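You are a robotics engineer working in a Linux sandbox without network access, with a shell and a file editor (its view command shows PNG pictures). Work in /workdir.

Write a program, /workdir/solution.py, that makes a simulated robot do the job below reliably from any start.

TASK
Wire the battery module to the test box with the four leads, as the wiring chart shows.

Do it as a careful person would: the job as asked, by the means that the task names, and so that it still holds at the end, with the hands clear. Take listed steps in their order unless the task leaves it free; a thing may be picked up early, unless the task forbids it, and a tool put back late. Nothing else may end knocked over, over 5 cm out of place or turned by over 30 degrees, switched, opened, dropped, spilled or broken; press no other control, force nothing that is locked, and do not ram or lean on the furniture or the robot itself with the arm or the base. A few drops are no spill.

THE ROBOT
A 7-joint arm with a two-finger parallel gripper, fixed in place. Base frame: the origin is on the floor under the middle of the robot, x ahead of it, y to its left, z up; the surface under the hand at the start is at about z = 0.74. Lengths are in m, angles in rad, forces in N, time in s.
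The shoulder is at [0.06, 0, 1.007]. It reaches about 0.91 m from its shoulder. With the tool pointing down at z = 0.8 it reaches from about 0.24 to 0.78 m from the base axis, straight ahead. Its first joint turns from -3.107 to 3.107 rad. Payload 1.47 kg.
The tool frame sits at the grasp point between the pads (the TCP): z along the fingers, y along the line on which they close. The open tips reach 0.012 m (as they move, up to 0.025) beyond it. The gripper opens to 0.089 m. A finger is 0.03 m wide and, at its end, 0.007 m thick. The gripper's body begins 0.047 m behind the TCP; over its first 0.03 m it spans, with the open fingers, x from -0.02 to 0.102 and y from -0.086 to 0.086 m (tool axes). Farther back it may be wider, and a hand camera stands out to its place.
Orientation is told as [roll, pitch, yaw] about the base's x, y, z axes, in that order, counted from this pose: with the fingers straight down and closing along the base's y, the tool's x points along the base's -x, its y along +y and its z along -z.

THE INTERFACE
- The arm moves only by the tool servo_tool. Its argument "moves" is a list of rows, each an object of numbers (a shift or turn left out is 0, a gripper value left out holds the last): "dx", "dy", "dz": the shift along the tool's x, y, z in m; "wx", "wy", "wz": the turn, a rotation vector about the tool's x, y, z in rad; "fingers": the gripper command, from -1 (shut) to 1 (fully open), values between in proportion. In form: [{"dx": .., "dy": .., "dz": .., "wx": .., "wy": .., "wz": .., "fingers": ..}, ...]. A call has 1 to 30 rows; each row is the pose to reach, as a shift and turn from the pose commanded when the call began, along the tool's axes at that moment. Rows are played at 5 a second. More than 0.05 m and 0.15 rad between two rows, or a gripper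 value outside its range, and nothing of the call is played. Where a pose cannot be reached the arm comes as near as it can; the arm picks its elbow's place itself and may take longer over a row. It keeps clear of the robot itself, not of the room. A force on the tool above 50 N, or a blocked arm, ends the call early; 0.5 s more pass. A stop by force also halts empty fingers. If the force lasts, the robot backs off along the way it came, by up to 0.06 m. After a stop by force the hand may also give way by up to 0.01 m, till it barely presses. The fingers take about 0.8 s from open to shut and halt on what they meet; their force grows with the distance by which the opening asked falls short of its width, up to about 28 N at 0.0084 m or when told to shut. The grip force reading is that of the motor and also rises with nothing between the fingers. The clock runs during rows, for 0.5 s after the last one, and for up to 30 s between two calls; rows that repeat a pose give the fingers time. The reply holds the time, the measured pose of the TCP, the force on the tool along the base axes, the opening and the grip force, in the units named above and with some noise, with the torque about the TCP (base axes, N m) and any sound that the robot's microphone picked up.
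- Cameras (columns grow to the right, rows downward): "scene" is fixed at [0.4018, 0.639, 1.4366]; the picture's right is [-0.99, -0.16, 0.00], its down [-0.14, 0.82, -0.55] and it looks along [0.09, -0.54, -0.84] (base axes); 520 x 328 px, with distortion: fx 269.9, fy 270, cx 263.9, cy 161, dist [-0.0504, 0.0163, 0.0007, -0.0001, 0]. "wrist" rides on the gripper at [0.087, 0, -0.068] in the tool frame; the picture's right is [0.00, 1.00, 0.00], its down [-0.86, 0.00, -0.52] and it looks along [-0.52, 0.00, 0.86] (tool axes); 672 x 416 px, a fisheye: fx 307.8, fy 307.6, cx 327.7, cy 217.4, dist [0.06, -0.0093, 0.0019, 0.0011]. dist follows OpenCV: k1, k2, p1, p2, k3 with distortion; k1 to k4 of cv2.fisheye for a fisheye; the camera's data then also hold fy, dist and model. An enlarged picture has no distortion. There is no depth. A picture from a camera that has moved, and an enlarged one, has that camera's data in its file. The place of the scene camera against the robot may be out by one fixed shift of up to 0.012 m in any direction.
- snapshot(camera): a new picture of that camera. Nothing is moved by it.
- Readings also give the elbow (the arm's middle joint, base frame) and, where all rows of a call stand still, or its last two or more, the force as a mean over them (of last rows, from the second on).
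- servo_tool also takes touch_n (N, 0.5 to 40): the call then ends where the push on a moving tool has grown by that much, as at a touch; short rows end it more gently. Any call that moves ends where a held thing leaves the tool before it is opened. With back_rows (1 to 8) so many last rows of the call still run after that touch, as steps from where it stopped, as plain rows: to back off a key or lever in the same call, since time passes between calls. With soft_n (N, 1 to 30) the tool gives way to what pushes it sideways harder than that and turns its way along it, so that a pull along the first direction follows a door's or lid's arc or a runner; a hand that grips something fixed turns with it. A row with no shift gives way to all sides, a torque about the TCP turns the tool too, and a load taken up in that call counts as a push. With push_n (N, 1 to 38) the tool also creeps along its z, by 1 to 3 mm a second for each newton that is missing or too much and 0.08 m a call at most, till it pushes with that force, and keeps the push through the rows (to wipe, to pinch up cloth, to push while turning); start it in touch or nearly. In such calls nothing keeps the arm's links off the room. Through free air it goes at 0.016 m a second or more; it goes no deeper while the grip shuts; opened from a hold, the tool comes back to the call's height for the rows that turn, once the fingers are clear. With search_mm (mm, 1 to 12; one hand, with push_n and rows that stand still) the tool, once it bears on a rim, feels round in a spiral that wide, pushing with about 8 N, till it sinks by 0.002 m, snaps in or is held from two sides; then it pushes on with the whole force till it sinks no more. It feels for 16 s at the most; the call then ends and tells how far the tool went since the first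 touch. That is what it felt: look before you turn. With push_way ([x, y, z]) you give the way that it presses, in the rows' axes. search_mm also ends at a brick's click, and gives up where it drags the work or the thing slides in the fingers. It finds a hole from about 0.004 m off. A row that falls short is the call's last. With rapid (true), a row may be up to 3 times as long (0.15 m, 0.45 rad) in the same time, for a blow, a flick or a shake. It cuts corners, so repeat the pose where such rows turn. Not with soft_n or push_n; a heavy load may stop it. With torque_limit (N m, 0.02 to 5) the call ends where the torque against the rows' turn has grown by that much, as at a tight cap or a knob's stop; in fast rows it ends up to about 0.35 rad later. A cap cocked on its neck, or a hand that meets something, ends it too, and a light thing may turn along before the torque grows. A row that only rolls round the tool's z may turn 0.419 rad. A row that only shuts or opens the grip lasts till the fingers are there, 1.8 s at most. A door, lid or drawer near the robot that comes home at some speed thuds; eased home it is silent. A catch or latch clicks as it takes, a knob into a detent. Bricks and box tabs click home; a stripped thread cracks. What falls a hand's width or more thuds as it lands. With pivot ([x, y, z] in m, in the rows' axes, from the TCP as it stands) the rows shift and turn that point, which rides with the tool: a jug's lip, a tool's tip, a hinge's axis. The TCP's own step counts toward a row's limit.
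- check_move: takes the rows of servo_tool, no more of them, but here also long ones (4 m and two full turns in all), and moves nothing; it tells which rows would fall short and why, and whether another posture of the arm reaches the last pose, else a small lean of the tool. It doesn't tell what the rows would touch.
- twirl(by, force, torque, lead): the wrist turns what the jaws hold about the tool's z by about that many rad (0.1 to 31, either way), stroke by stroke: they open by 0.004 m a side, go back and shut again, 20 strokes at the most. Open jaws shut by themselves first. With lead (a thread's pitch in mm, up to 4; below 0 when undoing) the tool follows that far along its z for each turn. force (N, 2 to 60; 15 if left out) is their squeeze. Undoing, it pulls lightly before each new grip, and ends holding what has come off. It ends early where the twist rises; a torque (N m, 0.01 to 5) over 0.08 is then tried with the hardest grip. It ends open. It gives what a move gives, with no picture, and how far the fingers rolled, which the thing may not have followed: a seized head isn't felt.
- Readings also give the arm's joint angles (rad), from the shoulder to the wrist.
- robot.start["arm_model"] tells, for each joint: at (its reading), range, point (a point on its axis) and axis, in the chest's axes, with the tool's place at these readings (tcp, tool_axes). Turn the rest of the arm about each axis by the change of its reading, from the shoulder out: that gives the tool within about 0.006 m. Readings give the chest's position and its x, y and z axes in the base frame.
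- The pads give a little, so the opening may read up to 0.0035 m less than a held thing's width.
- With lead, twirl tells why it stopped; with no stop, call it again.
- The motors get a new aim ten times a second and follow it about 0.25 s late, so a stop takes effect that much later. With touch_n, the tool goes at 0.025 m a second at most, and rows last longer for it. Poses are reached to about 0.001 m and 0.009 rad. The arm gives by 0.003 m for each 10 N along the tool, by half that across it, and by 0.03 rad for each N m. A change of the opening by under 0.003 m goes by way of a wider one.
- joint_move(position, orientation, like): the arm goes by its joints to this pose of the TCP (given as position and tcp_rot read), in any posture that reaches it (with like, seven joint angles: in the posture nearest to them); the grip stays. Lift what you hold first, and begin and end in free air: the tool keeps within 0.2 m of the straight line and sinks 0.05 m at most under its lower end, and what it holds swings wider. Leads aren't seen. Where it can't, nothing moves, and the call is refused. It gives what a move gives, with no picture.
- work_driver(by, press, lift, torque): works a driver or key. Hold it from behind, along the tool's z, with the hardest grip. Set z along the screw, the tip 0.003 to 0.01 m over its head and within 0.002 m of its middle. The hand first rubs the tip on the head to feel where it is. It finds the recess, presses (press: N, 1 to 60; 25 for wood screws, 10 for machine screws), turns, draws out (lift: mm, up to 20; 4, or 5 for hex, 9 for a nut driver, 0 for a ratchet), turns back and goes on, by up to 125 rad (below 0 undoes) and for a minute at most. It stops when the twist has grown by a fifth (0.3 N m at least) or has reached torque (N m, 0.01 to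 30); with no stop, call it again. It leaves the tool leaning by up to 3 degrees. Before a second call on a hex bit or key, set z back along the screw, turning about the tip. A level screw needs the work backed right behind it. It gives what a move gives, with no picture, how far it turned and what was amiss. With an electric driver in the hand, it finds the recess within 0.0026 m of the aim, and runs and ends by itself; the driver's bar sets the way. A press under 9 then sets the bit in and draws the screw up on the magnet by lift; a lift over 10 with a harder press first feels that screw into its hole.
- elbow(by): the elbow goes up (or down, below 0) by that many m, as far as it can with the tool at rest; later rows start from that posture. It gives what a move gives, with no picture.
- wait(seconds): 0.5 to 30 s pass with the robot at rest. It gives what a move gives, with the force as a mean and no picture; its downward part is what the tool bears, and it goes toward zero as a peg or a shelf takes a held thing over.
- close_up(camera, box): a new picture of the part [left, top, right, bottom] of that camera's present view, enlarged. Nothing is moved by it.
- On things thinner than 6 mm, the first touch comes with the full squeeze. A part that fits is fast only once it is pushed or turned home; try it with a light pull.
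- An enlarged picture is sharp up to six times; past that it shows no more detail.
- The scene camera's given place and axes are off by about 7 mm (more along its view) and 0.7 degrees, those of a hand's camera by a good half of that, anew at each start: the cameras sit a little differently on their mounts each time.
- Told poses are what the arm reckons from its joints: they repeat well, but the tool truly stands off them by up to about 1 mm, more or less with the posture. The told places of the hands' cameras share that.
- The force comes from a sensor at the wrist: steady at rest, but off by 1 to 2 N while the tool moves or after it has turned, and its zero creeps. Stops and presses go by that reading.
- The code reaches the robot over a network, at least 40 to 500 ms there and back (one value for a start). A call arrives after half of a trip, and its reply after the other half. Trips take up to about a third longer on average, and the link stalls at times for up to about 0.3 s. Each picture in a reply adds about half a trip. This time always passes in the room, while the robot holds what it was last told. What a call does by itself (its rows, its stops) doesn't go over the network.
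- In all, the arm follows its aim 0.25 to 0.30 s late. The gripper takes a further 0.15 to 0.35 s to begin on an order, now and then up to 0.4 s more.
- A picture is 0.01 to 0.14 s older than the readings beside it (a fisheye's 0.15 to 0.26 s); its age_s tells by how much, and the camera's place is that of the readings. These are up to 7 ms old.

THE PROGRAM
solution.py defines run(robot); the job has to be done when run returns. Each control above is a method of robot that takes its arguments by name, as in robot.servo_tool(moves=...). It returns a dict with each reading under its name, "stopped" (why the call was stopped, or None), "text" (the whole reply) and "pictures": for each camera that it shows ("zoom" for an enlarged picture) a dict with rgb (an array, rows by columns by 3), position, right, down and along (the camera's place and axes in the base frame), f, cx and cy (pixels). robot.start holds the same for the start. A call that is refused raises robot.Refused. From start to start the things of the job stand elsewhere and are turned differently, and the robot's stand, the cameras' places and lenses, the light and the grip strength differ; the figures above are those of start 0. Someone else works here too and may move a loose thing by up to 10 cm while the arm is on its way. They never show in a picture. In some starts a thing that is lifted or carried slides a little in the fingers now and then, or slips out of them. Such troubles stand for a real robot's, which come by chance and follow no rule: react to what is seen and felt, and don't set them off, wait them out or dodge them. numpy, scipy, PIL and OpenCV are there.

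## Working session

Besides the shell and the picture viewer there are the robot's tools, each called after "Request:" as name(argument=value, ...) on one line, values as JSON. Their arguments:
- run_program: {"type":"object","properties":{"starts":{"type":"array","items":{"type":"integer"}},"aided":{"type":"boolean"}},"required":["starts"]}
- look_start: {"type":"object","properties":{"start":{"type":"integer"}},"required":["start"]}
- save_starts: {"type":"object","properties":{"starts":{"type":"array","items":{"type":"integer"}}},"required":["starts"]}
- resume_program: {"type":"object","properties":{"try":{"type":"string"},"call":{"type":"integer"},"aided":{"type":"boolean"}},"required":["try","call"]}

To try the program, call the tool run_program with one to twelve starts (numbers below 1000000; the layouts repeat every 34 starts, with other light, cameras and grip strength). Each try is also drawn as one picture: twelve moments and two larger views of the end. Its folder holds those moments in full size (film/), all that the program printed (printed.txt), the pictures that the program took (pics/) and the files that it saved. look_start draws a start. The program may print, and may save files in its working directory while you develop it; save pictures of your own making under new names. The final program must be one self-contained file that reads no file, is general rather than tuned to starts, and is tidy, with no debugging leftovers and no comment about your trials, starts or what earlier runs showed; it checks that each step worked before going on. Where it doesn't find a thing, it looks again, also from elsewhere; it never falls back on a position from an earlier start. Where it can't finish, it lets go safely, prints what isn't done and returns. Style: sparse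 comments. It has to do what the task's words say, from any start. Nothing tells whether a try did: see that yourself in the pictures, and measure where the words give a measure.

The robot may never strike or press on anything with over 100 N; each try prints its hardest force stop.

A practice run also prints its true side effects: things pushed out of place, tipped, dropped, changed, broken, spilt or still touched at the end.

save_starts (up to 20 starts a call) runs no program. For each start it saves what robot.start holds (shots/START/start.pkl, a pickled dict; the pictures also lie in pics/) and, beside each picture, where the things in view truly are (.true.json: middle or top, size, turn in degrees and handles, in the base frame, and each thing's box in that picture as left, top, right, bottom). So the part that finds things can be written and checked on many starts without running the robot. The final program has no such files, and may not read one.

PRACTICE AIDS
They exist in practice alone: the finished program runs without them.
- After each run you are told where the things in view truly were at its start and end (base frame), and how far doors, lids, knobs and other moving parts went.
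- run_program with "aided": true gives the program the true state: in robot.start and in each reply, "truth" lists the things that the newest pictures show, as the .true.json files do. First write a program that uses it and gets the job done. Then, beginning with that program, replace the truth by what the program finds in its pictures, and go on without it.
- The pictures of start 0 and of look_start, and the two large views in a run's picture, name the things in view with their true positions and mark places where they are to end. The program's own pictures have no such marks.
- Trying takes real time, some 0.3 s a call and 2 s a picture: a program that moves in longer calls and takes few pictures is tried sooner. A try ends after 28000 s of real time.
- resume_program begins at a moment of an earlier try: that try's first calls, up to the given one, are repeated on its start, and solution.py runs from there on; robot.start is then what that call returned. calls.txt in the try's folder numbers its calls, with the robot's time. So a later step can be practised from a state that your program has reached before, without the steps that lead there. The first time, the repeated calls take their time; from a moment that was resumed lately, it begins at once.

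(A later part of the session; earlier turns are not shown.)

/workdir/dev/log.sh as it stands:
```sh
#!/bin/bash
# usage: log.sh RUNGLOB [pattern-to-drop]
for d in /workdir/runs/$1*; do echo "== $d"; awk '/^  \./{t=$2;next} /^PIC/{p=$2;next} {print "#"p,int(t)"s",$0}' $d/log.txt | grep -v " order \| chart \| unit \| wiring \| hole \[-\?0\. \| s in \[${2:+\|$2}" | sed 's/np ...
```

View /workdir/dev/img/o.png

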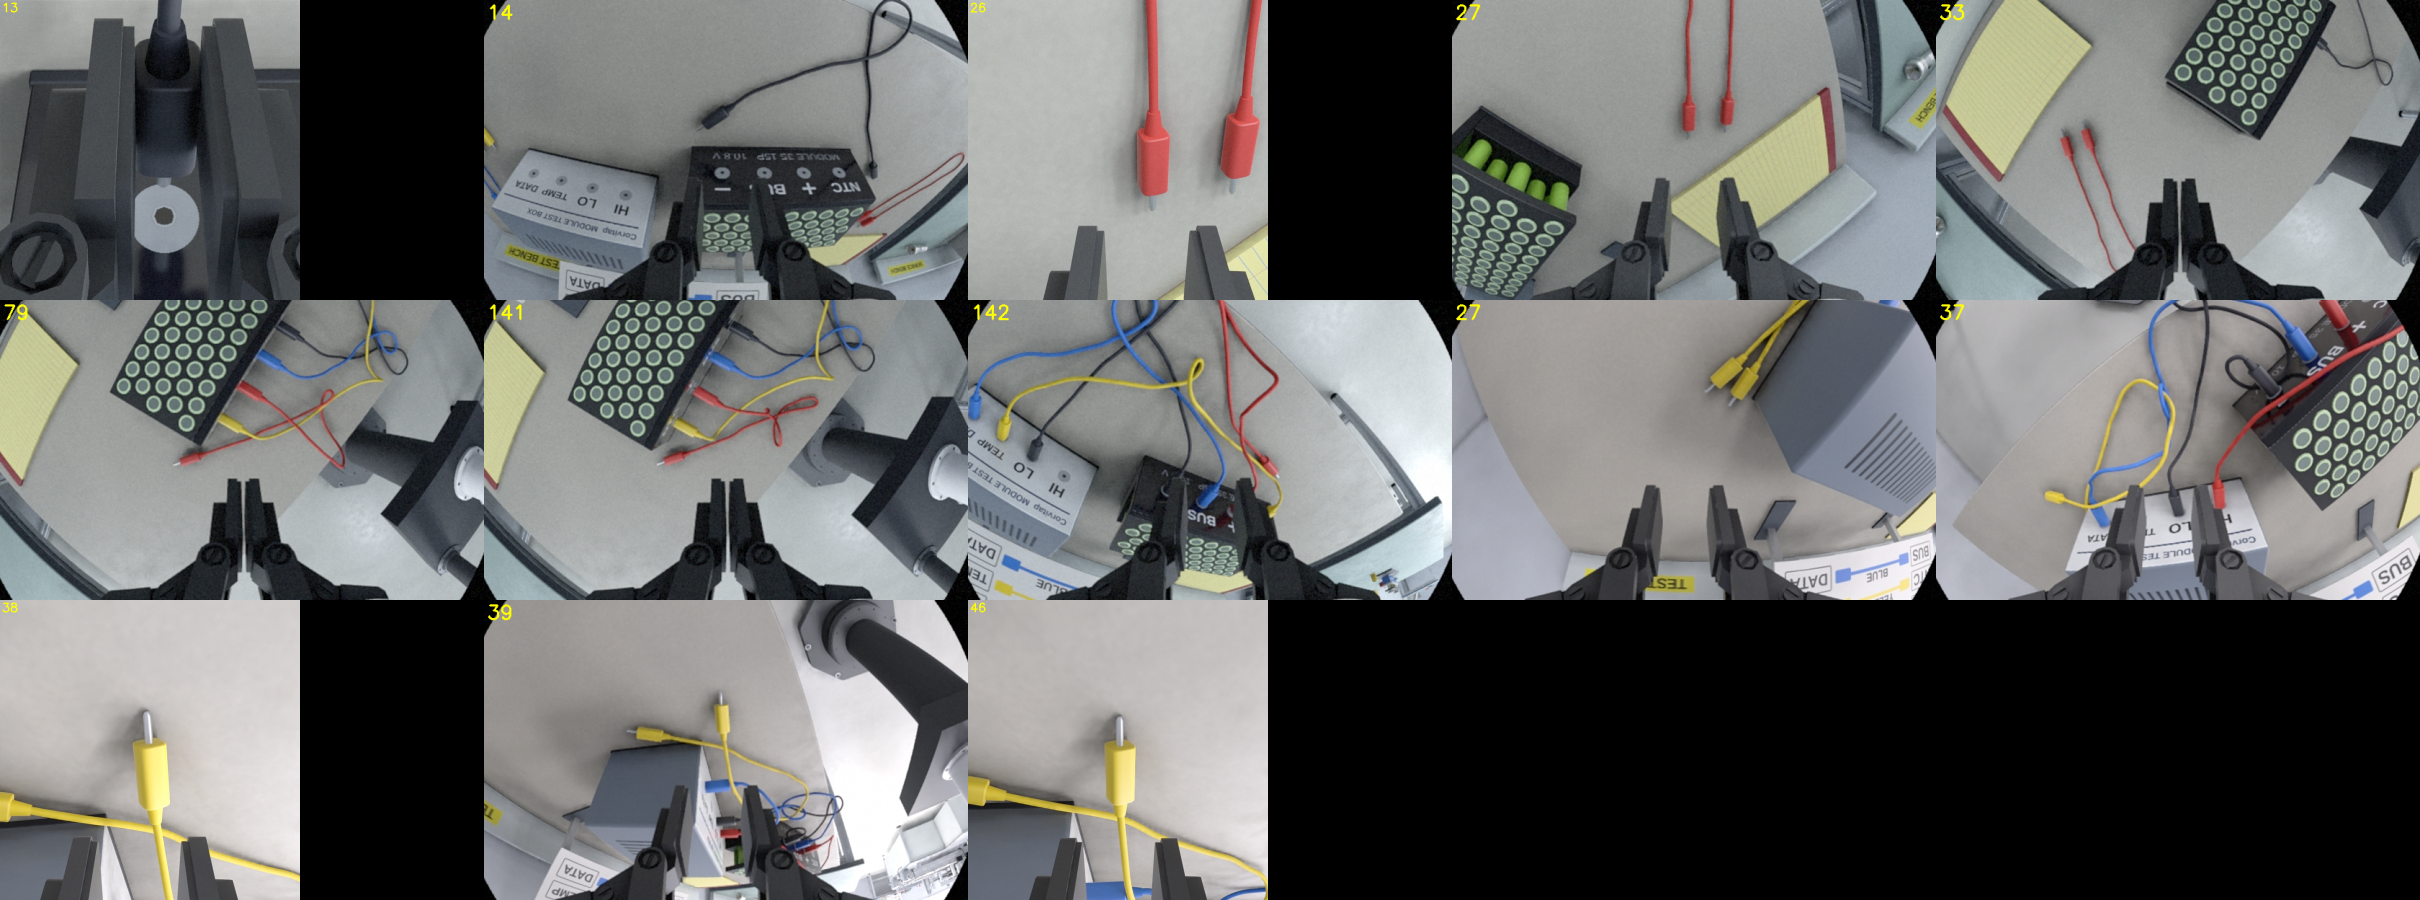

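```bash
cd /workdir && dev/log.sh 014_start55 " scan\| in \[\| trace \| pushed {} .*True\| held \| hole " | cut -c1-130 | head -52; grep -n -B3 -A3 "50 N\|above" runs/014_start55/log.txt | cut -c1-170 | head -12; echo; for d in runs/014_*; do awk '/^FETCH/{f=1;n=0;a=$14 $15} f&&/^  \./{n++; if(n>=4 && $0 ~ / w 0(\.00[0-9]*)? /){match($0,/ w [0-9.]* /); printf "%s%s;",a,substr($0,RSTART+2,RLENGTH-3); f=0}}' $d/log.txt; done | sed 's/3.141592653589793/pi/g'
```

```text
== /workdir/runs/014_start55
#8 45s mount [-.0009 -.0018 .0025 .0017 -.0029 -.0026] .0001 24 ('module',array([.7106,.144 ,.7838]),(-6.6)) ('box',array([ .6772,
#11 59s CHOICE black module [.77 .3409] (.0,.28,.15,.004,.02,.002) 1.155 True
#12 71s grasp [.7699 .3408] -3.24 ((.0,.28,.15,.004,.02,.002),1.16,True)
#12 112s TROUBLE the hand met something
#14 126s panel module [-.001 .0005 0.] .9561
#15 131s panel box [-.001 0. 0.] .9697
#15 131s CHOICE black module [.6126 .0557] (pi,-.06,.15,.004,.024,.0) 1.415 False
#16 146s grasp [.6136 .0546] 107.8 ((pi,-.06,.15,.004,.024,.0),1.4199,False)
#16 157s lay (array([.5344,.0678,.7465 ]),(.7262),(-.6350))
#17 170s CHOICE black module [.5345 .0675] (.0,.18,.0,.008,.024,.0) .0222 True
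#18 183s TROUBLE the black plug is not where it was seen
#19 187s CHOICE black module [.5335 .0677] (.0,.18,.0,.008,.024,.0) .0222 True
#20 197s TROUBLE the black plug is not where it was seen
#21 202s CHOICE black module [.5336 .067] (.0,.18,.0,.008,.024,.0) .0222 True
#22 211s TROUBLE the black plug is not where it was seen
#23 216s CHOICE red module [.6204 .4366] (.0,.18,.0,.008,.024,.0) .5581 True
#24 228s grasp [.6207 .4355] 3.161 ((.0,.18,.0,.008,.024,.0),.56,True)
#25 275s CHOICE red box [.6228 .3917] (.0,.18,.0,.008,.024,.0) .279 True
#26 289s grasp [.6534 .3786] 59.85 ((.0,.18,.0,.008,.024,.0),.09,True)
#27 301s grasp [.6536 .3783] 61.38 ((.0,.18,.0,.008,.024,.0),.09,True)
#28 348s CHOICE blue box [.7772 -.3543] (.0,.28,.0,.004,.024,.0) .2111 True
#29 359s grasp [.7779 -.353] -11.89 ((.0,.28,.0,.004,.024,.0),.21,True)
#30 394s pushed {} [.0043 .0003 .0017] False
#30 395s pushed {} [-.0028 .0008 .0029] False
#30 397s TROUBLE the arm fell short
#32 410s panel box [-.003 .002 -.025] .9452
#32 410s CHOICE blue box [.5624 -.2095] (.0,.28,.0,.004,.024,.0) .2111 True
#33 420s grasp [.5643 -.2093] 1.21 ((.0,.28,.0,.004,.024,.0),.23,True)
#38 465s FETCH blue end [.7872 -.3102] pinch [.5355 -.2093 .7776] .1794 (.0,.0,.0,.0,.024,.0) 2.914 slack .4511 .4094 goal [.5312 
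#44 524s FETCH blue end [.7705 -.309] pinch [.5107 -.215 .7734] .2366 (.0,.0,.0,.0,.024,.0) 3.161 slack .4533 .4165 goal [.5312 -.
#50 584s FETCH blue end [.7699 -.3091] pinch [.5489 -.1887 .783] -.8398 (.0,.15,.0,.0,.024,.0) 3.332 slack .4625 .3815 goal [.5312
#56 643s FETCH blue end [.768 -.3087] pinch [.5384 -.1866 .7837] -.5779 (.0,.0,.0,.0,.024,.0) 3.468 slack .47 .394 goal [.5312 -.1
#62 703s FETCH blue end [.7637 -.3092] pinch [.5548 -.1988 .7814] -.5434 (.0,.0,.0,.0,.024,.0) 3.434 slack .4334 .3584 goal [.5312
#62 730s TROUBLE the blue cable was missed
#67 749s FETCH yellow end [.8081 -.1808] pinch [.7524 .0069 .7999] -1.595 (.0,-.15,.0,.0,.024,.0) 4.877 slack .6047 .3044 goal [.4
#75 842s FETCH yellow end [.7539 -.0222] pinch [.6122 .0344 .7618] -.9552 (.0,.15,.0,.0,.024,.0) 1.473 slack .1576 .1776 goal [.47
#75 865s TROUBLE the yellow cable was missed
#80 884s FETCH yellow end [.7543 -.023] pinch [.6717 .0577 .8475] -1.1 (.0,.0,.0,.0,.024,.0) 2.531 slack .3603 .23 goal [.4808 .51
#86 944s FETCH yellow end [.7887 -.0506] pinch [.6541 .0892 .8498] -.6416 (.0,.0,.0,.0,.024,.0) 3.763 slack .575 .3296 goal [.537 
#92 1013s FETCH yellow end [.6777 .003] pinch [.6264 .0547 .7652] -.2228 (.0,.3,.0,.0,.024,.0) 2.178 slack .1892 .1128 goal [.4745
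#92 1040s TROUBLE the yellow cable was missed
#97 1062s FETCH blue end [.7627 -.3106] pinch [.5167 -.1816 .7838] -.2247 (.0,.0,.0,.0,.024,.0) 5.116 slack .7434 .4204 goal [.531
#103 1116s FETCH blue end [.7629 -.3092] pinch [.4978 -.1804 .7647] -.0985 (.0,.0,.0,.0,.024,.0) 3.7 slack .5063 .4429 goal [.5312
#109 1176s FETCH blue end [.7624 -.3092] pinch [.5354 -.1708 .7805] .1285 (.0,.0,.0,.0,.024,.0) 3.766 slack .4762 .4019 goal [.531
#115 1235s FETCH blue end [.7621 -.3091] pinch [.5437 -.168 .783] -.1895 (.0,.0,.0,.0,.024,.0) 3.838 slack .463 .3939 goal [.5312 
#115 1266s TROUBLE the blue cable was missed
#120 1285s FETCH blue end [.7624 -.3092] pinch [.5072 -.1745 .7673] -.0560 (.0,.0,.0,.0,.024,.0) 4.009 slack .5028 .434 goal [.531
#121 1325s CHOICE black module [.5348 .068] (.0,.18,.0,.008,.024,.0) .0222 True
#122 1336s TROUBLE the black plug is not where it was seen
#127 1363s FETCH black end [.7922 .3786] pinch [.7631 .3631 .7427] .3984 (pi,-.3,.0,.0,.024,.0) .5993 slack .0543 .0497 goal [.537
#128 1406s CHOICE black module [.5664 .3211] (.0,.18,.0,.008,.024,.0) .3422 True
63-  . 92.6 [0.6 0.2828 0.8793] [0.092, -0.283, -2.304] F [-1.2, -0.5, -1.3] w 0.0128 q [-0.281 0.019 1.464 -0.361]   
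64-  . 101.9 [0.5484 0.1359 0.8797] [0.04, -0.278, 2.059] F [-0.4, -0.2, -0.1] w 0.0128 q [-0.593 0.492 1.147 0.949]   
65-  . 108.7 [0.6232 0.0121 0.8801] [-0.002, -0.277, 0.518] F [1.8, 0.6, 0.3] w 0.0133 q [-0.869 0.691 0.724 2.129]   
66:  . 112.1 [0.6392 0.0216 0.8203] [-0.002, -0.281, 0.515] F [0.2, 0.1, 0.4] w 0.0133 q [-0.731 0.857 0.648 2.032] stopped in row 15: the force on the tool passed its li
67-TROUBLE the hand met something
68-  . 114.5 [0.6094 0.0497 0.82] [0.005, -0.283, 0.513] F [0.3, -0.2, -0.8] w 0.0133 q [-0.747 0.838 0.578 2.08]   
69-  . 117.5 [0.6094 0.0496 0.7723] [0.005, -0.281, 0.513] F [-0.2, 0.4, 1.3] w 0.0128 q [-0.632 0.979 0.51 1.965] stopped in row 11: the force on the tool changed by as 

0.0,0.0, 0.0037;0.0,0.0, 0;0.0,0.0, 0.0028;0.0,0.0, 0.0037;0.0,0.0, 0.0037;0.0,0.0, 0.0028;0.0,0.0, 0.0032;0.0,0.0, 0.0023;0.0,0.0, 0.0005;0.0,0.0, 0;0.0,0.0, 0.0048;0.0,0.0, 0;0.0,0.0, 0.0032;0.0,0.0, 0;0.0,0.0, 0;0.0,0.0, 0.0028;0.0,0.0, 0.0037;0.0,0.0, 0.0028;0.0,0.0, 0.0032;0.0,0.0, 0.0016;0.0,0.0, 0.0032;0.0,0.0, 0.0076;0.0,0.0, 0.0031;0.0,0.0, 0;0.0,0.0, 0;0.0,0.0, 0;0.0,0.0, 0.0011;0.0,0.0, 0.0031;0.0,0.0, 0.0031;0.0,0.0, 0.0028;0.0,0.0, 0.0031;0.0,0.0, 0.0028;0.0,0.0, 0.0028;0.0,0.0, 0.0028;0.0,0.0, 0.0031;0.0,0.0, 0.0036;0.0,0.0, 0.0036;0.0,0.0, 0.0028;0.0,0.0, 0.0028;0.0,0.0, 0.0031;0.0,0.0, 0.0031;0.0,0.0, 0;0.0,0.0, 0.0033;0.0,0.0, 0.0033;0.0,0.0, 0.0033;0.0,0.0, 0.0033;0.0,0.0, 0.0029;0.0,0.0, 0.0029;0.0,0.0, 0.0029;0.0,0.0, 0.0029;0.0,0.0, 0.0012;0.0,0.0, 0.0032;0.0,0.0, 0;0.0,0.0, 0.0029;0.0,0.0, 0.0029;0.0,0.0, 0;0.0,0.0, 0.0032;0.0,0.0, 0.0029;0.0,0.0, 0.0032;0.0,0.0, 0;0.0,0.0, 0.0032;0.0,0.0, 0.0032;0.0,0.0, 0.0036;0.0,0.0, 0.0029;0.0,0.0, 0.0008;0.0,0.0, 0;0.0,0.0, 0.0032;0.0,0.0, 0.0029;0.0,0.0, 0.0027;
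```

```bash
cd /workdir; ls; wc -l src/*.py; ls runs | tail -30
```

```text
dev
pics
runs
shots
solution.py
src
start0
  157 src/a_geom.py
  161 src/b_units.py
  118 src/c_chart.py
  262 src/d_plugs.py
   31 src/e_hand.py
  108 src/f_arm.py
  256 src/g_plan.py
  536 src/h_job.py
   37 src/z_dbg.py
 1666 total
002_start1
004_start7
005_start7
006_start7
007_start7
008_start1
008_start21
009_start1
009_start21
009_start22
009_start24
010_start7
011_start5
012_start5
013_start16
013_start33
013_start7
014_start35
014_start36
014_start41
014_start42
014_start48
014_start50
014_start54
014_start55
014_start58
014_start62
014_start63
014_start67
```

```bash
cd /workdir; cat src/a_geom.py src/e_hand.py src/f_arm.py
```

```text
"""Wire the battery module to the test box with the four leads, as the chart shows."""
import collections
import contextlib
import copy
import functools
import itertools

import cv2
import numpy as np
from scipy import ndimage
from scipy.optimize import least_squares
from scipy.sparse.csgraph import shortest_path
from scipy.spatial.transform import Rotation

UP = np.array([0.0, 0.0, 1.0])
BENCH_Z = 0.74

# Both units have the same footprint and socket row; offsets run left to right as the robot sees them.
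UNIT_WIDTH, UNIT_DEPTH = 0.22, 0.13
UNIT_HEIGHT = {"module": 0.088, "box": 0.115}
SOCKET_OFFSETS = np.array([0.072, 0.024, -0.024, -0.072])
SOCKET_HEIGHT, DISC_RADIUS = 0.045, 0.0087


def heading(yaw):
    return np.array([np.cos(yaw), np.sin(yaw), 0.0])


def wrap(angle):
    return (angle + np.pi) % (2 * np.pi) - np.pi


def turn(vector):
    return Rotation.from_rotvec(vector).as_matrix()


def angle_between(axes, other):
    """The turn, about the first axes, that leads to the other."""
    return Rotation.from_matrix(axes.T @ other).as_rotvec()


def tool_axes(yaw, lean=0.0, roll=0.0):
    """Fingers down, camera looking along yaw; a positive lean swings the fingertips that way."""
    return Rotation.from_euler("ZXY", [yaw, roll, -lean]).as_matrix() @ np.diag([-1.0, 1.0, -1.0])


def lattice(*ranges):
    return np.stack(np.meshgrid(*ranges, indexing="ij"), -1)


def even_steps(corners, step, least=0):
    """Evenly spaced points along straight lines through the corners, without the first, and the whole length."""
    run = np.r_[0.0, np.cumsum(np.linalg.norm(np.diff(corners, axis=0), axis=1) + 1e-9)]
    stops = np.linspace(0.0, run[-1], int(max(run[-1] / step, least)) + 2)[1:]
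    return np.transpose([np.interp(stops, run, column) for column in corners.T]), run[-1]


class Block:
    """A box in space."""

    def __init__(self, centre, axes, half):
        self.centre, self.axes, self.half = np.array(centre, float), np.array(axes, float), np.array(half, float)

    def gap(self, points):
        """Distance of points from the surface, below zero inside."""
        beyond = np.abs((points - self.centre) @ self.axes) - self.half
        return np.linalg.norm(np.maximum(beyond, 0), axis=-1) + np.minimum(beyond.max(-1), 0)

    def entry(self, origin, rays):
        """How far along each ray the box begins; infinite where it is missed."""
        ways = rays @ self.axes + 1e-12
        middle, half = (self.centre - origin) @ self.axes / ways, self.half / np.abs(ways)
        near, far = (middle - half).max(-1), (middle + half).min(-1)
        return np.where((0 < near) & (near < far), near, np.inf)

    def skin(self, spacing):
        cells = lattice(*(np.linspace(-1, 1, int(2 * h / spacing) + 2) for h in self.half)).reshape(-1, 3)
        return self.centre + (cells[np.abs(cells).max(1) == 1] * self.half) @ self.axes.T

    def carried(self, position, axes):
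        return Block(position + axes @ self.centre, axes @ self.axes, self.half)

    def grown(self, by):
        return Block(self.centre, self.axes, self.half + by)


def clearance(points, blocks):
    return min((block.gap(points).min() for block in blocks), default=1.0)


def sample(image, uv):
    """Bilinear lookup at pixel places of any shape; NaN outside the picture."""
    flat = np.asarray(uv, np.float32).reshape(-1, 2)
    count = len(flat)
    flat = np.vstack([flat, np.zeros((-count % 1024, 2), np.float32)]).reshape(-1, 1024, 2)
    out = cv2.remap(image, flat, None, cv2.INTER_LINEAR, borderMode=cv2.BORDER_CONSTANT, borderValue=(np.nan,) * 4)
    return out.reshape(-1, *image.shape[2:])[:count].reshape(*np.shape(uv)[:-1], *image.shape[2:])


class View:
    """A picture of the hand's camera, corrected by the mount error (shift and turn in camera axes)."""

    def __init__(self, picture, mount=np.zeros(6)):
        self.rgb = picture["rgb"].astype(np.float32)
        self.log = np.log(self.rgb.mean(2) + 6.0)
        self.size = np.array(self.rgb.shape[1::-1])
        self.focal = np.array([picture["f"], picture.get("fy", picture["f"])])
        self.centre = np.array([picture["cx"], picture["cy"]])
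        self.fisheye = list(picture["dist"]) if picture.get("model") == "fisheye" else None
        self.told_origin = np.array(picture["position"], float)
        self.told_axes = Rotation.from_matrix(np.array([picture[k] for k in ("right", "down", "along")]).T).as_matrix()
        radius = np.linalg.norm((self.pixels() - self.centre) / self.focal, axis=-1)
        self.free = (radius < (1.15 if self.fisheye else np.inf)).astype(np.float32)
        self.remount(mount)

    def remount(self, mount):
        self.origin = self.told_origin + self.told_axes @ mount[:3]
        self.axes = self.told_axes @ turn(mount[3:])

    def pixels(self):
        return lattice(np.arange(self.size[1]), np.arange(self.size[0]))[..., ::-1]

    def bend(self, angle):
        return np.polyval([*self.fisheye[::-1], 1.0], angle ** 2)

    def project(self, points):
        local = (np.asarray(points) - self.origin) @ self.axes
        if self.fisheye is None:
            return self.centre + self.focal * local[..., :2] / np.maximum(local[..., 2:], 1e-3)
        radius = np.hypot(local[..., 0], local[..., 1]) + 1e-9
        angle = np.minimum(np.arctan2(radius, local[..., 2]), 1.6)
        return self.centre + self.focal * local[..., :2] * (angle * self.bend(angle) / radius)[..., None]

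    def rays(self, uv):
        flat = (np.asarray(uv, float) - self.centre) / self.focal
        radius = np.linalg.norm(flat, axis=-1, keepdims=True) + 1e-9
        angle = np.arctan(radius)
        if self.fisheye is not None:
            for _ in range(10):
                angle = radius / self.bend(angle)
        return np.concatenate([flat / radius * np.sin(angle), np.cos(angle)], -1) @ self.axes.T

    def meet(self, uv, point, normal):
        """Where the rays through these pixels meet a plane."""
        rays = self.rays(uv)
        return self.origin + rays * (((point - self.origin) @ normal) / (rays @ normal))[..., None]

    def cover(self, blocks):
        """Leave out the parts of the picture that these blocks take up."""
        for block in blocks:
            points = block.skin(0.02)
            points = points[(points - self.origin) @ self.axes[:, 2] > 0.005]
            if len(points) > 2:
                cv2.fillConvexPoly(self.free, cv2.convexHull(self.project(points).round().astype(np.int32)), 0.0)

    def shows(self, points):
        return sample(self.free, self.project(points)) > 0.99


FINGERTIP, FULL_OPENING = 0.025, 0.0889
CAMERA = np.array([0.087, 0.0, -0.068])


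def span(x, y, z):
    low, high = np.array([x, y, z]).T
    return Block((low + high) / 2, np.eye(3), np.abs(high - low) / 2)


def finger_blocks(opening):
    """Fingers and their links in the tool frame, the two tips first."""
    pieces = ((0.015, 0.007, (0.008, FINGERTIP)), (0.015, 0.012, (-0.01, 0.008)), (0.016, 0.018, (-0.024, -0.01)),
              (0.018, 0.032, (-0.035, -0.024)), (0.02, 0.046, (-0.06, -0.035)))
    return [span((-half, half), (side * opening / 2, side * (opening / 2 + thick)), z)
            for half, thick, z in pieces for side in (1, -1)]


@functools.cache
def hand_points(opening):
    """Points all over the gripper, its camera and the wrist, in the tool frame."""
    body = [span((-0.021, 0.028), (-0.054, 0.054), (-0.078, -0.047)), span((-0.04, 0.04), (-0.054, 0.054), (-0.16, -0.078)),
            span((-0.06, -0.03), (-0.03, 0.03), (-0.12, -0.078)), span((0.03, 0.106), (-0.018, 0.018), (-0.105, -0.056)),
            span((-0.05, 0.05), (-0.05, 0.05), (-0.3, -0.16))]
    return np.vstack([block.skin(0.012) for block in finger_blocks(opening)] + [block.skin(0.02) for block in body])


@functools.cache
def tip_points(opening):
    return np.vstack([block.skin(0.003) for block in finger_blocks(opening)[:2]])


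class Trouble(Exception):
    """A step did not work out; the job goes on with a fresh look."""


class Arm:
    """The robot's controls in the base frame, and its kinematics."""

    ROLL_STOP, MOST_SWING = 2.95, 0.62

    def __init__(self, robot):
        self.robot = robot
        model, chest = robot.start["arm_model"], np.array(robot.start["chest axes"]).T
        self.zero, self.limits = np.array(model["at"]), np.array(model["range"]).T
        self.pivots = np.array(model["point"]) @ chest.T + robot.start["chest position"]
        self.hinges = np.array(model["axis"]) @ chest.T
        self.hinges /= np.linalg.norm(self.hinges, axis=1, keepdims=True)
        self.rest = chest @ model["tcp"] + robot.start["chest position"], chest @ np.array(model["tool_axes"]).T
        self.take(robot.start)

    def take(self, reply):
        self.reply, self.position = reply, np.array(reply["position"])
        self.axes = Rotation.from_euler("xyz", reply["tcp_rot"]).as_matrix() @ tool_axes(0.0)
        self.joints, self.opening = np.array(reply["joint angles"]), reply["opening"]
        note("  .", reply["time_s"], self.position, reply["tcp_rot"], "F", reply["force"], "w", self.opening, "q", self.joints[[2, 4, 5, 6]], (reply["stopped"] or "")[:70], reply.get("heard", ""), "REACH" * ("out of reach" in reply.get("text", "")))  # DBG

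    def snapped(self):
        return any(sound in str(self.reply.get("heard", "")) for sound in ("snap", "click"))

    def forward(self, joints):
        """The tool's position and axes, and how they change with each joint."""
        axes, shift, pivots, hinges = np.eye(3), np.zeros(3), [], []
        for pivot, hinge, rotation in zip(self.pivots, self.hinges, turn(self.hinges * (joints - self.zero)[:, None])):
            pivots.append(axes @ pivot + shift)
            hinges.append(axes @ hinge)
            shift, axes = shift + axes @ (pivot - rotation @ pivot), axes @ rotation
        position = axes @ self.rest[0] + shift
        return position, axes @ self.rest[1], np.c_[np.cross(hinges, position - pivots), 0.3 * np.array(hinges)].T

    def converge(self, position, axes, joints, fixed):
        for _ in range(40):
            here, here_axes, jacobian = self.forward(joints)
            error = np.r_[position - here, 0.3 * here_axes @ angle_between(here_axes, axes)]
            if np.linalg.norm(error) < 3e-4:
                return joints
            jacobian[:, fixed] = 0.0
            change = jacobian.T @ np.linalg.solve(jacobian @ jacobian.T + 2e-4 * np.eye(6), error)
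            joints = joints + change * min(1.0, 0.4 / np.abs(change).max())
        return None

    def posture(self, position, axes, roll=None):
        """Joint angles for a pose, with the last joint as near to roll as it can be, and the strain of it.

        Past that joint's stop the elbow has to swing out; the strain is how far past. None if out of reach."""
        azimuth = np.arctan2(position[1], position[0])
        seed = np.array([azimuth, 0.3, 0.0, 1.7, 0.0, 1.1, azimuth - np.arctan2(axes[1, 0], axes[0, 0])])
        joints = self.converge(position, axes, seed, 2)
        if joints is None:
            return None
        joints[6] = wrap(joints[6]) if roll is None else roll + wrap(joints[6] - roll)
        strain = max(abs(joints[6]) - self.ROLL_STOP, 0.0)
        if strain > self.MOST_SWING:
            return None
        if strain:
            joints[6] = np.sign(joints[6]) * self.ROLL_STOP
            seeds = (joints + np.sign(joints[6]) * np.array([swing, 0, -swing, 0, 0, 0, 0]) for swing in (0.0, 0.5, 1.0))
            joints = next((found for seed in seeds if (found := self.converge(position, axes, seed, 6)) is not None), None)
        if joints is None or joints[3] < 0.55 or (np.abs(joints - self.limits.mean(0)) > np.ptp(self.limits, axis=0) / 2 - 0.08).any():
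            return None
        return joints, strain

    def play(self, poses, opening=None, rest=2, **options):
        """Go through these poses, one a row; False if the robot stopped early."""
        for first in range(0, len(poses), 25):
            rows = [dict(zip(("dx", "dy", "dz", "wx", "wy", "wz"),
                             np.r_[(position - self.position) @ self.axes, angle_between(self.axes, axes)].tolist()))
                    for position, axes in poses[first:first + 25]]
            rows += [dict(rows[-1]) for _ in range(rest)]
            if opening is not None:
                rows = [dict(row, fingers=2 * opening / FULL_OPENING - 1) for row in rows]
            self.take(self.robot.servo_tool(moves=rows, **options))
            if self.reply["stopped"]:
                return False
        return True

    def follow(self, points, axes=None, step=0.035, **options):
        """Go along straight lines through these points, turning evenly to the given axes."""
        rotation = np.zeros(3) if axes is None else angle_between(self.axes, axes)
        places, _ = even_steps(np.vstack([self.position, points]), step, np.linalg.norm(rotation) / min(0.12, 5 * step))
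        return self.play([(place, self.axes @ turn(rotation * k / len(places))) for k, place in enumerate(places, 1)], **options)

    def reach(self, points, axes=None, **options):
        if not self.follow(points, axes, **options) or np.linalg.norm(self.position - np.atleast_2d(points)[-1]) > 0.012:
            raise Trouble(self.reply["stopped"] or "the arm fell short")

    def grip(self, opening):
        self.play([(self.position, self.axes)], opening, rest=3)

    def jump(self, joints):
        position, axes, _ = self.forward(joints)
        angles = Rotation.from_matrix(axes @ tool_axes(0.0)).as_euler("xyz")
        try:
            self.take(self.robot.joint_move(position=position.tolist(), orientation=angles.tolist(), like=joints.tolist()))
        except self.robot.Refused as refusal:
            note("jump refused", refusal)  # DBG
            return False
        return not self.reply["stopped"]
```

```bash
cd /workdir; cat src/g_plan.py
```

```text
HOVER, LOOK = 0.14, 0.07
RELEASE, CABLE = 0.026, 0.5
SIDE_FACE = lattice(np.arange(-0.014, 0.015, 0.002), [0.0], np.arange(-0.005, 0.006, 0.002)).reshape(-1, 3)


def hand_clearance(position, axes, opening, blocks):
    return clearance(position + hand_points(opening) @ axes.T, blocks)


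def pad_cover(held):
    """The share of a held plug's side that lies between the pads."""
    points = held.place(SIDE_FACE)
    return np.mean((np.abs(points[:, 0]) < 0.015) & (points[:, 2] < FINGERTIP))


def tool_pose(held, centre, yaw):
    """Where the tool must be for the held plug to lie level at this place."""
    axes = turn(yaw * UP) @ held.axes.T
    return centre - axes @ held.centre, axes


def seat_pose(held, unit, index, short=0.0):
    return tool_pose(held, unit.at(SOCKET_OFFSETS[index], 0.0, -BODY[0] - short), unit.yaw)


def tipped(held, angle):
    """The held plug once it has turned between the pads."""
    side = held.place(SIDE_FACE)
    pivot = np.clip(side, [-0.015, 0.0, 0.0], [0.015, 0.0, FINGERTIP]).mean(0)
    rotation = turn([0.0, angle, 0.0])
    return held.carried(pivot - rotation @ pivot, rotation)


class Grasp:
    """A way to take a plug or a piece of cable, with the fingertips just above what it lies on."""

    def __init__(self, plug, flip, lean, roll, back, opening, aside):
        self.plug, self.opening, self.style = plug, opening, (flip, lean, roll)
        self.axes = tool_axes(plug.yaw + flip, lean, roll)
        point = plug.centre + turn(plug.yaw * UP) @ [-back, aside, 0.0]
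        rise = np.cross(heading(plug.yaw), self.axes[:, 1])
        height = max(BENCH_Z + 0.001 + np.abs(self.axes[2, :2]) @ [0.015, opening / 2 + 0.007], point[2] - 0.008)
        self.position = point + rise * (height - point[2]) / rise[2] - FINGERTIP * self.axes[:, 2]
        self.held = Plug(plug.colour, (plug.centre - self.position) @ self.axes * [1, 0, 1], tool_axes(0.0, lean).T @ turn(flip * UP))
        self.cost, self.joints = np.inf, None
        self.args = flip, lean, roll, back, opening, aside  # DBG

    def short_of(self, distance):
        return self.position - distance * self.axes[:, 2]


def grasp_styles():
    """All the ways to hold a plug, the handiest first."""
    styles = []
    for flip, lean, roll, back, (opening, aside) in itertools.product(
            (0.0, np.pi), (0.18, 0.08, 0.28, 0.38, 0.5, 0.65, -0.06, -0.22, -0.38, -0.55), (0.0, 0.15, -0.15, 0.3, -0.3),
            (0.008, 0.004, 0.012, -0.002), ((0.024, 0.0), (0.02, 0.002), (0.02, -0.002), (0.017, 0.0))):
        cost = (abs(lean + 0.15 if flip else lean - 0.18) + 1.5 * abs(roll) + 25 * abs(back - 0.008) + 35 * (0.024 - opening)
                + 1.0 * bool(flip))
        styles.append((cost, (flip, lean, roll, back, opening, aside)))
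    return sorted(styles)


class Planner:
    """Chooses grasps and ways that keep the hand clear of the units and the chart."""

    STYLES = grasp_styles()

    def __init__(self, arm):
        self.arm, self.units, self.chart, self.seats = arm, {}, None, []

    def blocks(self):
        seated = [Block(self.units[kind].at(SOCKET_OFFSETS[index], 0.0, -0.019), turn(self.units[kind].yaw * UP), BODY + [0.004, 0, 0])
                  for kind, index in self.seats]
        return [unit.block() for unit in self.units.values()] + (self.chart.blocks() if self.chart else []) + seated

    def seat_cost(self, held, unit, index, roll):
        """The cost of plugging in a plug held this way, with the last joint now at roll, and where that joint ends.

        None if it can't be done."""
        position, axes = seat_pose(held, unit, index)
        lean = axes[:, 2] @ unit.inward
        if axes[:, 0] @ unit.inward > 0 or not -0.2 < lean < 0.5 or pad_cover(held) < 0.15:
            return None
        if hand_clearance(position, axes, RELEASE, self.blocks()) < 0.001:
            return None
        options = []
        for side in (2.0, -2.0):
            home, before = (self.arm.posture(position - back * (0.085 * unit.inward - 0.04 * UP), axes, side) for back in (0, 1))
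            if home and before:
                options.append((0.8 * max(home[1], before[1]) + 0.15 * max(abs(before[0][6] - roll) - 1.5, 0), before[0][6]))
        return min(options, default=None)

    def seating(self, held, unit, index):
        """How the held plug must come to sit for the hand to fit beside the socket; the socket can tip it a little."""
        options = (tipped(held, side * angle) for angle in np.arange(0.0, 0.21, 0.04) for side in (1, -1))
        return next((plug for plug in options if self.seat_cost(plug, unit, index, self.arm.joints[6])), None)

    def crowding(self, grasp, others):
        """A cost for coming near other things on the way to a grasp; None if the hand would touch one."""
        blocks = self.blocks()
        nearby = [block for other in others if other is not grasp.plug and np.linalg.norm(other.centre - grasp.plug.centre) < 0.08
                  for block in (other.block(), Block(other.place([0.002, 0, 0]), other.axes, [0.027, 0.0025, 0.0025]))]
        gap = clearance(grasp.position + tip_points(grasp.opening) @ grasp.axes.T, nearby)
        room = hand_clearance(grasp.position, grasp.axes, grasp.opening, blocks) if gap > 0.0005 else 0.0
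        if room < 0.004 or any(hand_clearance(grasp.short_of(d), grasp.axes, grasp.opening, blocks) < 0.004 + 0.08 * d
                               for d in (0.035, LOOK, HOVER)):
            return None
        return 60 * max(0.012 - room, 0) + 100 * max(0.003 - gap, 0)

    def postures(self, grasp):
        """For each side of the last joint's stop that serves: the joints at hover, that joint at the grasp, the strain."""
        pairs = [(self.arm.posture(grasp.short_of(HOVER), grasp.axes, roll), self.arm.posture(grasp.position, grasp.axes, roll))
                 for roll in (2.0, -2.0)]
        return [(high[0], low[0][6], max(high[1], low[1])) for high, low in pairs if high and low]

    def grasp(self, plug, unit, index, others, worst, overhead=None):
        """The best grasp. One from which the plug has to be laid down and taken anew costs more."""
        best, postures = None, {}
        for cost, style in self.STYLES:
            if cost > (best.cost if best else worst):
                break
            if postures.get(style[:3]) == []:
                continue
            grasp = Grasp(plug, *style)
            cover = pad_cover(grasp.held)
            crowding = self.crowding(grasp, others) if cover > 0.3 else None
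            if crowding is None:
                continue
            if grasp.style not in postures:
                postures[grasp.style] = self.postures(grasp)
            cost += crowding + max(0.5 - cover, 0) + (overhead.in_the_way(grasp) if overhead else 0.0)
            for joints, roll, strain in postures[grasp.style] if cost < (best.cost if best else worst) else []:
                seating = self.seat_cost(grasp.held, unit, index, roll)
                total = cost + 0.8 * strain + (seating[0] if seating else 1.0 * (not style[0]))
                if total < grasp.cost:
                    grasp.cost, grasp.joints = total, joints
                    grasp.direct = seating is not None  # DBG
            if grasp.cost < (best.cost if best else worst):
                best = grasp
        return best

    def pinch(self, pieces, lengths, others, overhead, spent):
        """The best way to take a lead by its cable; lengths tells how far each piece is from the plug."""
        options, best = [], None
        for (piece, steepness), length in zip(pieces, lengths):
            if length > 0.02 and self.chart.bench_margin(piece.centre) > 0.005:
                cost = 6 * length + steepness + 0.4 * sum(np.linalg.norm(piece.centre - place) < 0.02 for place in spent)
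                cost += 0.15 * (piece.centre[2] > BENCH_Z + 0.01)
                options += [(cost + 0.5 * abs(askew) + 0.8 * abs(lean), piece.shifted([0, 0, 0, 0, 0, askew]), flip, lean, length)
                            for askew in (0.0, 0.35, -0.35, 0.7, -0.7) for flip in (0.0, np.pi) for lean in (0.0, 0.15, -0.15, 0.3, -0.3)]
        for cost, piece, flip, lean, length in sorted(options, key=lambda option: option[0]):
            if best and cost > best[0].cost:
                break
            grasp = Grasp(piece, flip, lean, 0.0, 0.0, 0.024, 0.0)
            crowding = self.crowding(grasp, others)
            for joints, _, strain in self.postures(grasp) if crowding is not None else []:
                total = cost + crowding + 2 * strain + overhead.in_the_way(grasp) * (grasp.position[2] < BENCH_Z + 0.04)
                if not best or total < best[0].cost:
                    grasp.cost, grasp.joints, best = total, joints, (grasp, length)
        return best

    def spots(self, room):
        """Places on the front of the bench that the arm reaches easily."""
        grid = lattice(np.arange(-0.42, -0.1, 0.03), np.arange(-0.54, 0.55, 0.03)).reshape(-1, 2)
        blocks = self.blocks()
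        return [spot for spot in self.chart.on_bench(grid[:, 0], grid[:, 1], BODY[2])
                if clearance(spot, blocks) > room and 0.36 < np.linalg.norm(spot[:2]) < 0.72]

    def drag_goal(self, start, end, slack, others, anchor):
        """Where to pull a cable that is held at start, so that the plug at its end trails into the open."""
        blocks, options = self.blocks(), []
        for spot in self.spots(0.055):
            points, length = even_steps(self.way_round(start, spot), 0.02)
            plug = end * [1, 1, 0] + points[0] * UP
            for point in points:
                plug = point + (plug - point) * min(1.0, slack / (np.linalg.norm(plug - point) + 1e-9))
            askew = abs(wrap(np.arctan2(*(plug - spot)[1::-1]) - np.arctan2(plug[1], plug[0])))
            cost = (0.5 * length + 10 * max(0.09 - clearance(plug, blocks), 0) + 5 * max(np.linalg.norm(plug[:2]) - 0.68, 0)
                    + 0.3 * max(askew - 0.5, 0) + 10 * max(0.06 - np.linalg.norm((plug - end)[:2]), 0)
                    + 3 * max(0.1 - self.chart.bench_margin(spot), 0) + 10 * max(0.08 - self.chart.bench_margin(plug), 0)
                    + sum(8 * max(0.05 - np.linalg.norm((other.centre - place)[:2]), 0) for other in others for place in (plug, spot)))
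            if anchor is not None:
                cost += 10 * max(np.linalg.norm(spot - anchor) + slack - CABLE + 0.03, 0)
            options.append((cost, spot))
        return min(options, key=lambda option: option[0])[1]

    def free_spot(self, held, unit, index, others, anchor):
        """A place and a heading at which to lay the held plug down, so that it can be taken well."""
        here, blocks = held.carried(self.arm.position, self.arm.axes), self.blocks()
        options = []
        for spot in self.spots(0.075):
            room = clearance(spot, blocks)
            if self.chart.bench_margin(spot) > 0.09 and all(np.linalg.norm(o.centre - spot) > 0.05 for o in others):
                cost = np.linalg.norm(spot - here.centre) + 2 * max(0.12 - room, 0)
                cost += 0.0 if anchor is None else 5 * max(np.linalg.norm(spot - anchor) - 0.75 * CABLE, 0)
                options += [(cost + 0.03 * abs(wrap(yaw - here.yaw)), spot, yaw)
                            for yaw in np.arctan2(spot[1], spot[0]) + np.array([-0.6, -0.3, 0.0, 0.3, 0.6])]
        for _, spot, yaw in sorted(options, key=lambda option: option[0])[:150]:
            position, axes = tool_pose(held, spot, yaw)
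            if hand_clearance(position, axes, RELEASE, blocks) > 0.02:
                low, high = (self.arm.posture(position + up * UP, axes, self.arm.joints[6]) for up in (0.0, 0.12))
                if low and high and self.grasp(Plug(held.colour, spot, turn(yaw * UP)), unit, index, others, 0.55):
                    return spot, yaw, high[0][6]
        return None

    def way_round(self, start, goal):
        """Corner points of the shortest way over the bench that passes in front of the units, not over them."""
        module, box, wide = self.units["module"], self.units["box"], UNIT_WIDTH / 2 + 0.06
        points = np.vstack([start, goal, module.at([wide, wide, -wide], 0.0, [UNIT_DEPTH + 0.05, -0.09, -0.09]),
                            box.at([wide, -wide, -wide], 0.0, [-0.09, -0.09, UNIT_DEPTH + 0.05])])
        points[:, 2] = BENCH_Z + 0.04
        blocks = [module.block(), box.block(), Block((module.block().centre + box.block().centre) / 2, np.eye(3), [0.04, 0.1, 0.05])]
        lengths = np.linalg.norm(points[:, None] - points, axis=-1) + 1e-6
        for a, b in itertools.combinations(range(len(points)), 2):
            needed = min(0.05, clearance(points[[a, b]], blocks) - 0.004)
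            lengths[a, b] = lengths[b, a] = lengths[a, b] + 50 * max(needed - clearance(np.linspace(points[a], points[b], 30), blocks), 0)
        before, way = shortest_path(lengths, indices=0, return_predecessors=True)[1], [1]
        while way[0]:
            way.insert(0, before[way[0]])
        return points[way]

    def sweep(self, grip, goal, axes, heights, roll):
        """Poses that bring a point of the hand low over the bench to above the goal.

        The tool turns to these axes, by the way round that takes the last joint to about roll."""
        arm, blocks = self.arm, self.blocks()
        start, twist = arm.position + arm.axes @ grip, arm.joints[6] - roll
        orbit = np.arctan2(goal[1], goal[0]) - np.arctan2(start[1], start[0])
        twist += wrap(np.arctan2(axes[1, 0], axes[0, 0]) - np.arctan2(arm.axes[1, 0], arm.axes[0, 0]) - orbit - twist)
        rotation = angle_between(turn((orbit + twist) * UP) @ arm.axes, axes)
        way, first = self.way_round(start, goal), hand_clearance(arm.position, arm.axes, arm.opening, blocks)
        for height in heights:
            corners = np.vstack([start, way * [1, 1, 0] + (BENCH_Z + height) * UP])
            points, _ = even_steps(corners, 0.02, np.hypot(np.linalg.norm(rotation), twist) / 0.07)
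            rows = np.arange(1, len(points) + 1)
            spins = np.arctan2(points[:, 1], points[:, 0]) - np.arctan2(start[1], start[0]) + twist * rows / len(rows)
            upright = turn(spins[:, None] * UP) @ arm.axes @ turn(rotation * rows[:, None] / len(rows))
            hinges = np.cross(points, UP) / np.linalg.norm(points[:, :2], axis=1, keepdims=True)
            needed = [next((tilt for tilt in np.arange(0.0, 0.55, 0.1)
                            if arm.posture(point - turn(tilt * hinge) @ plain @ grip, turn(tilt * hinge) @ plain)), 0.0)
                      for point, hinge, plain in zip(points, hinges, upright)]
            tilts = np.minimum((needed - 0.04 * np.abs(rows[:, None] - rows)).max(1), 0.04 * np.minimum(rows, rows[::-1] - 1))
            poses = [(point - tilted @ grip, tilted) for point, tilted in zip(points, turn(tilts[:, None] * hinges) @ upright)]
            if min(hand_clearance(*pose, arm.opening, blocks) for pose in poses) > min(0.012, first - 0.002):
                break
        return poses

    def is_open(self, joints, target):
        """Whether the hand stays clear while the joints go straight to the target."""
        blocks = self.blocks() + [Block([0.7, 0.0, BENCH_Z], np.eye(3), [0.6, 0.9, 0.07])]
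        count = int(np.abs(target - joints).max() / 0.12) + 3
        room = [hand_clearance(*self.arm.forward(q)[:2], RELEASE, blocks) for q in np.linspace(joints, target, count)]
        return min(room) > min(0.03, room[0] - 0.003, room[-1] - 0.003)
```

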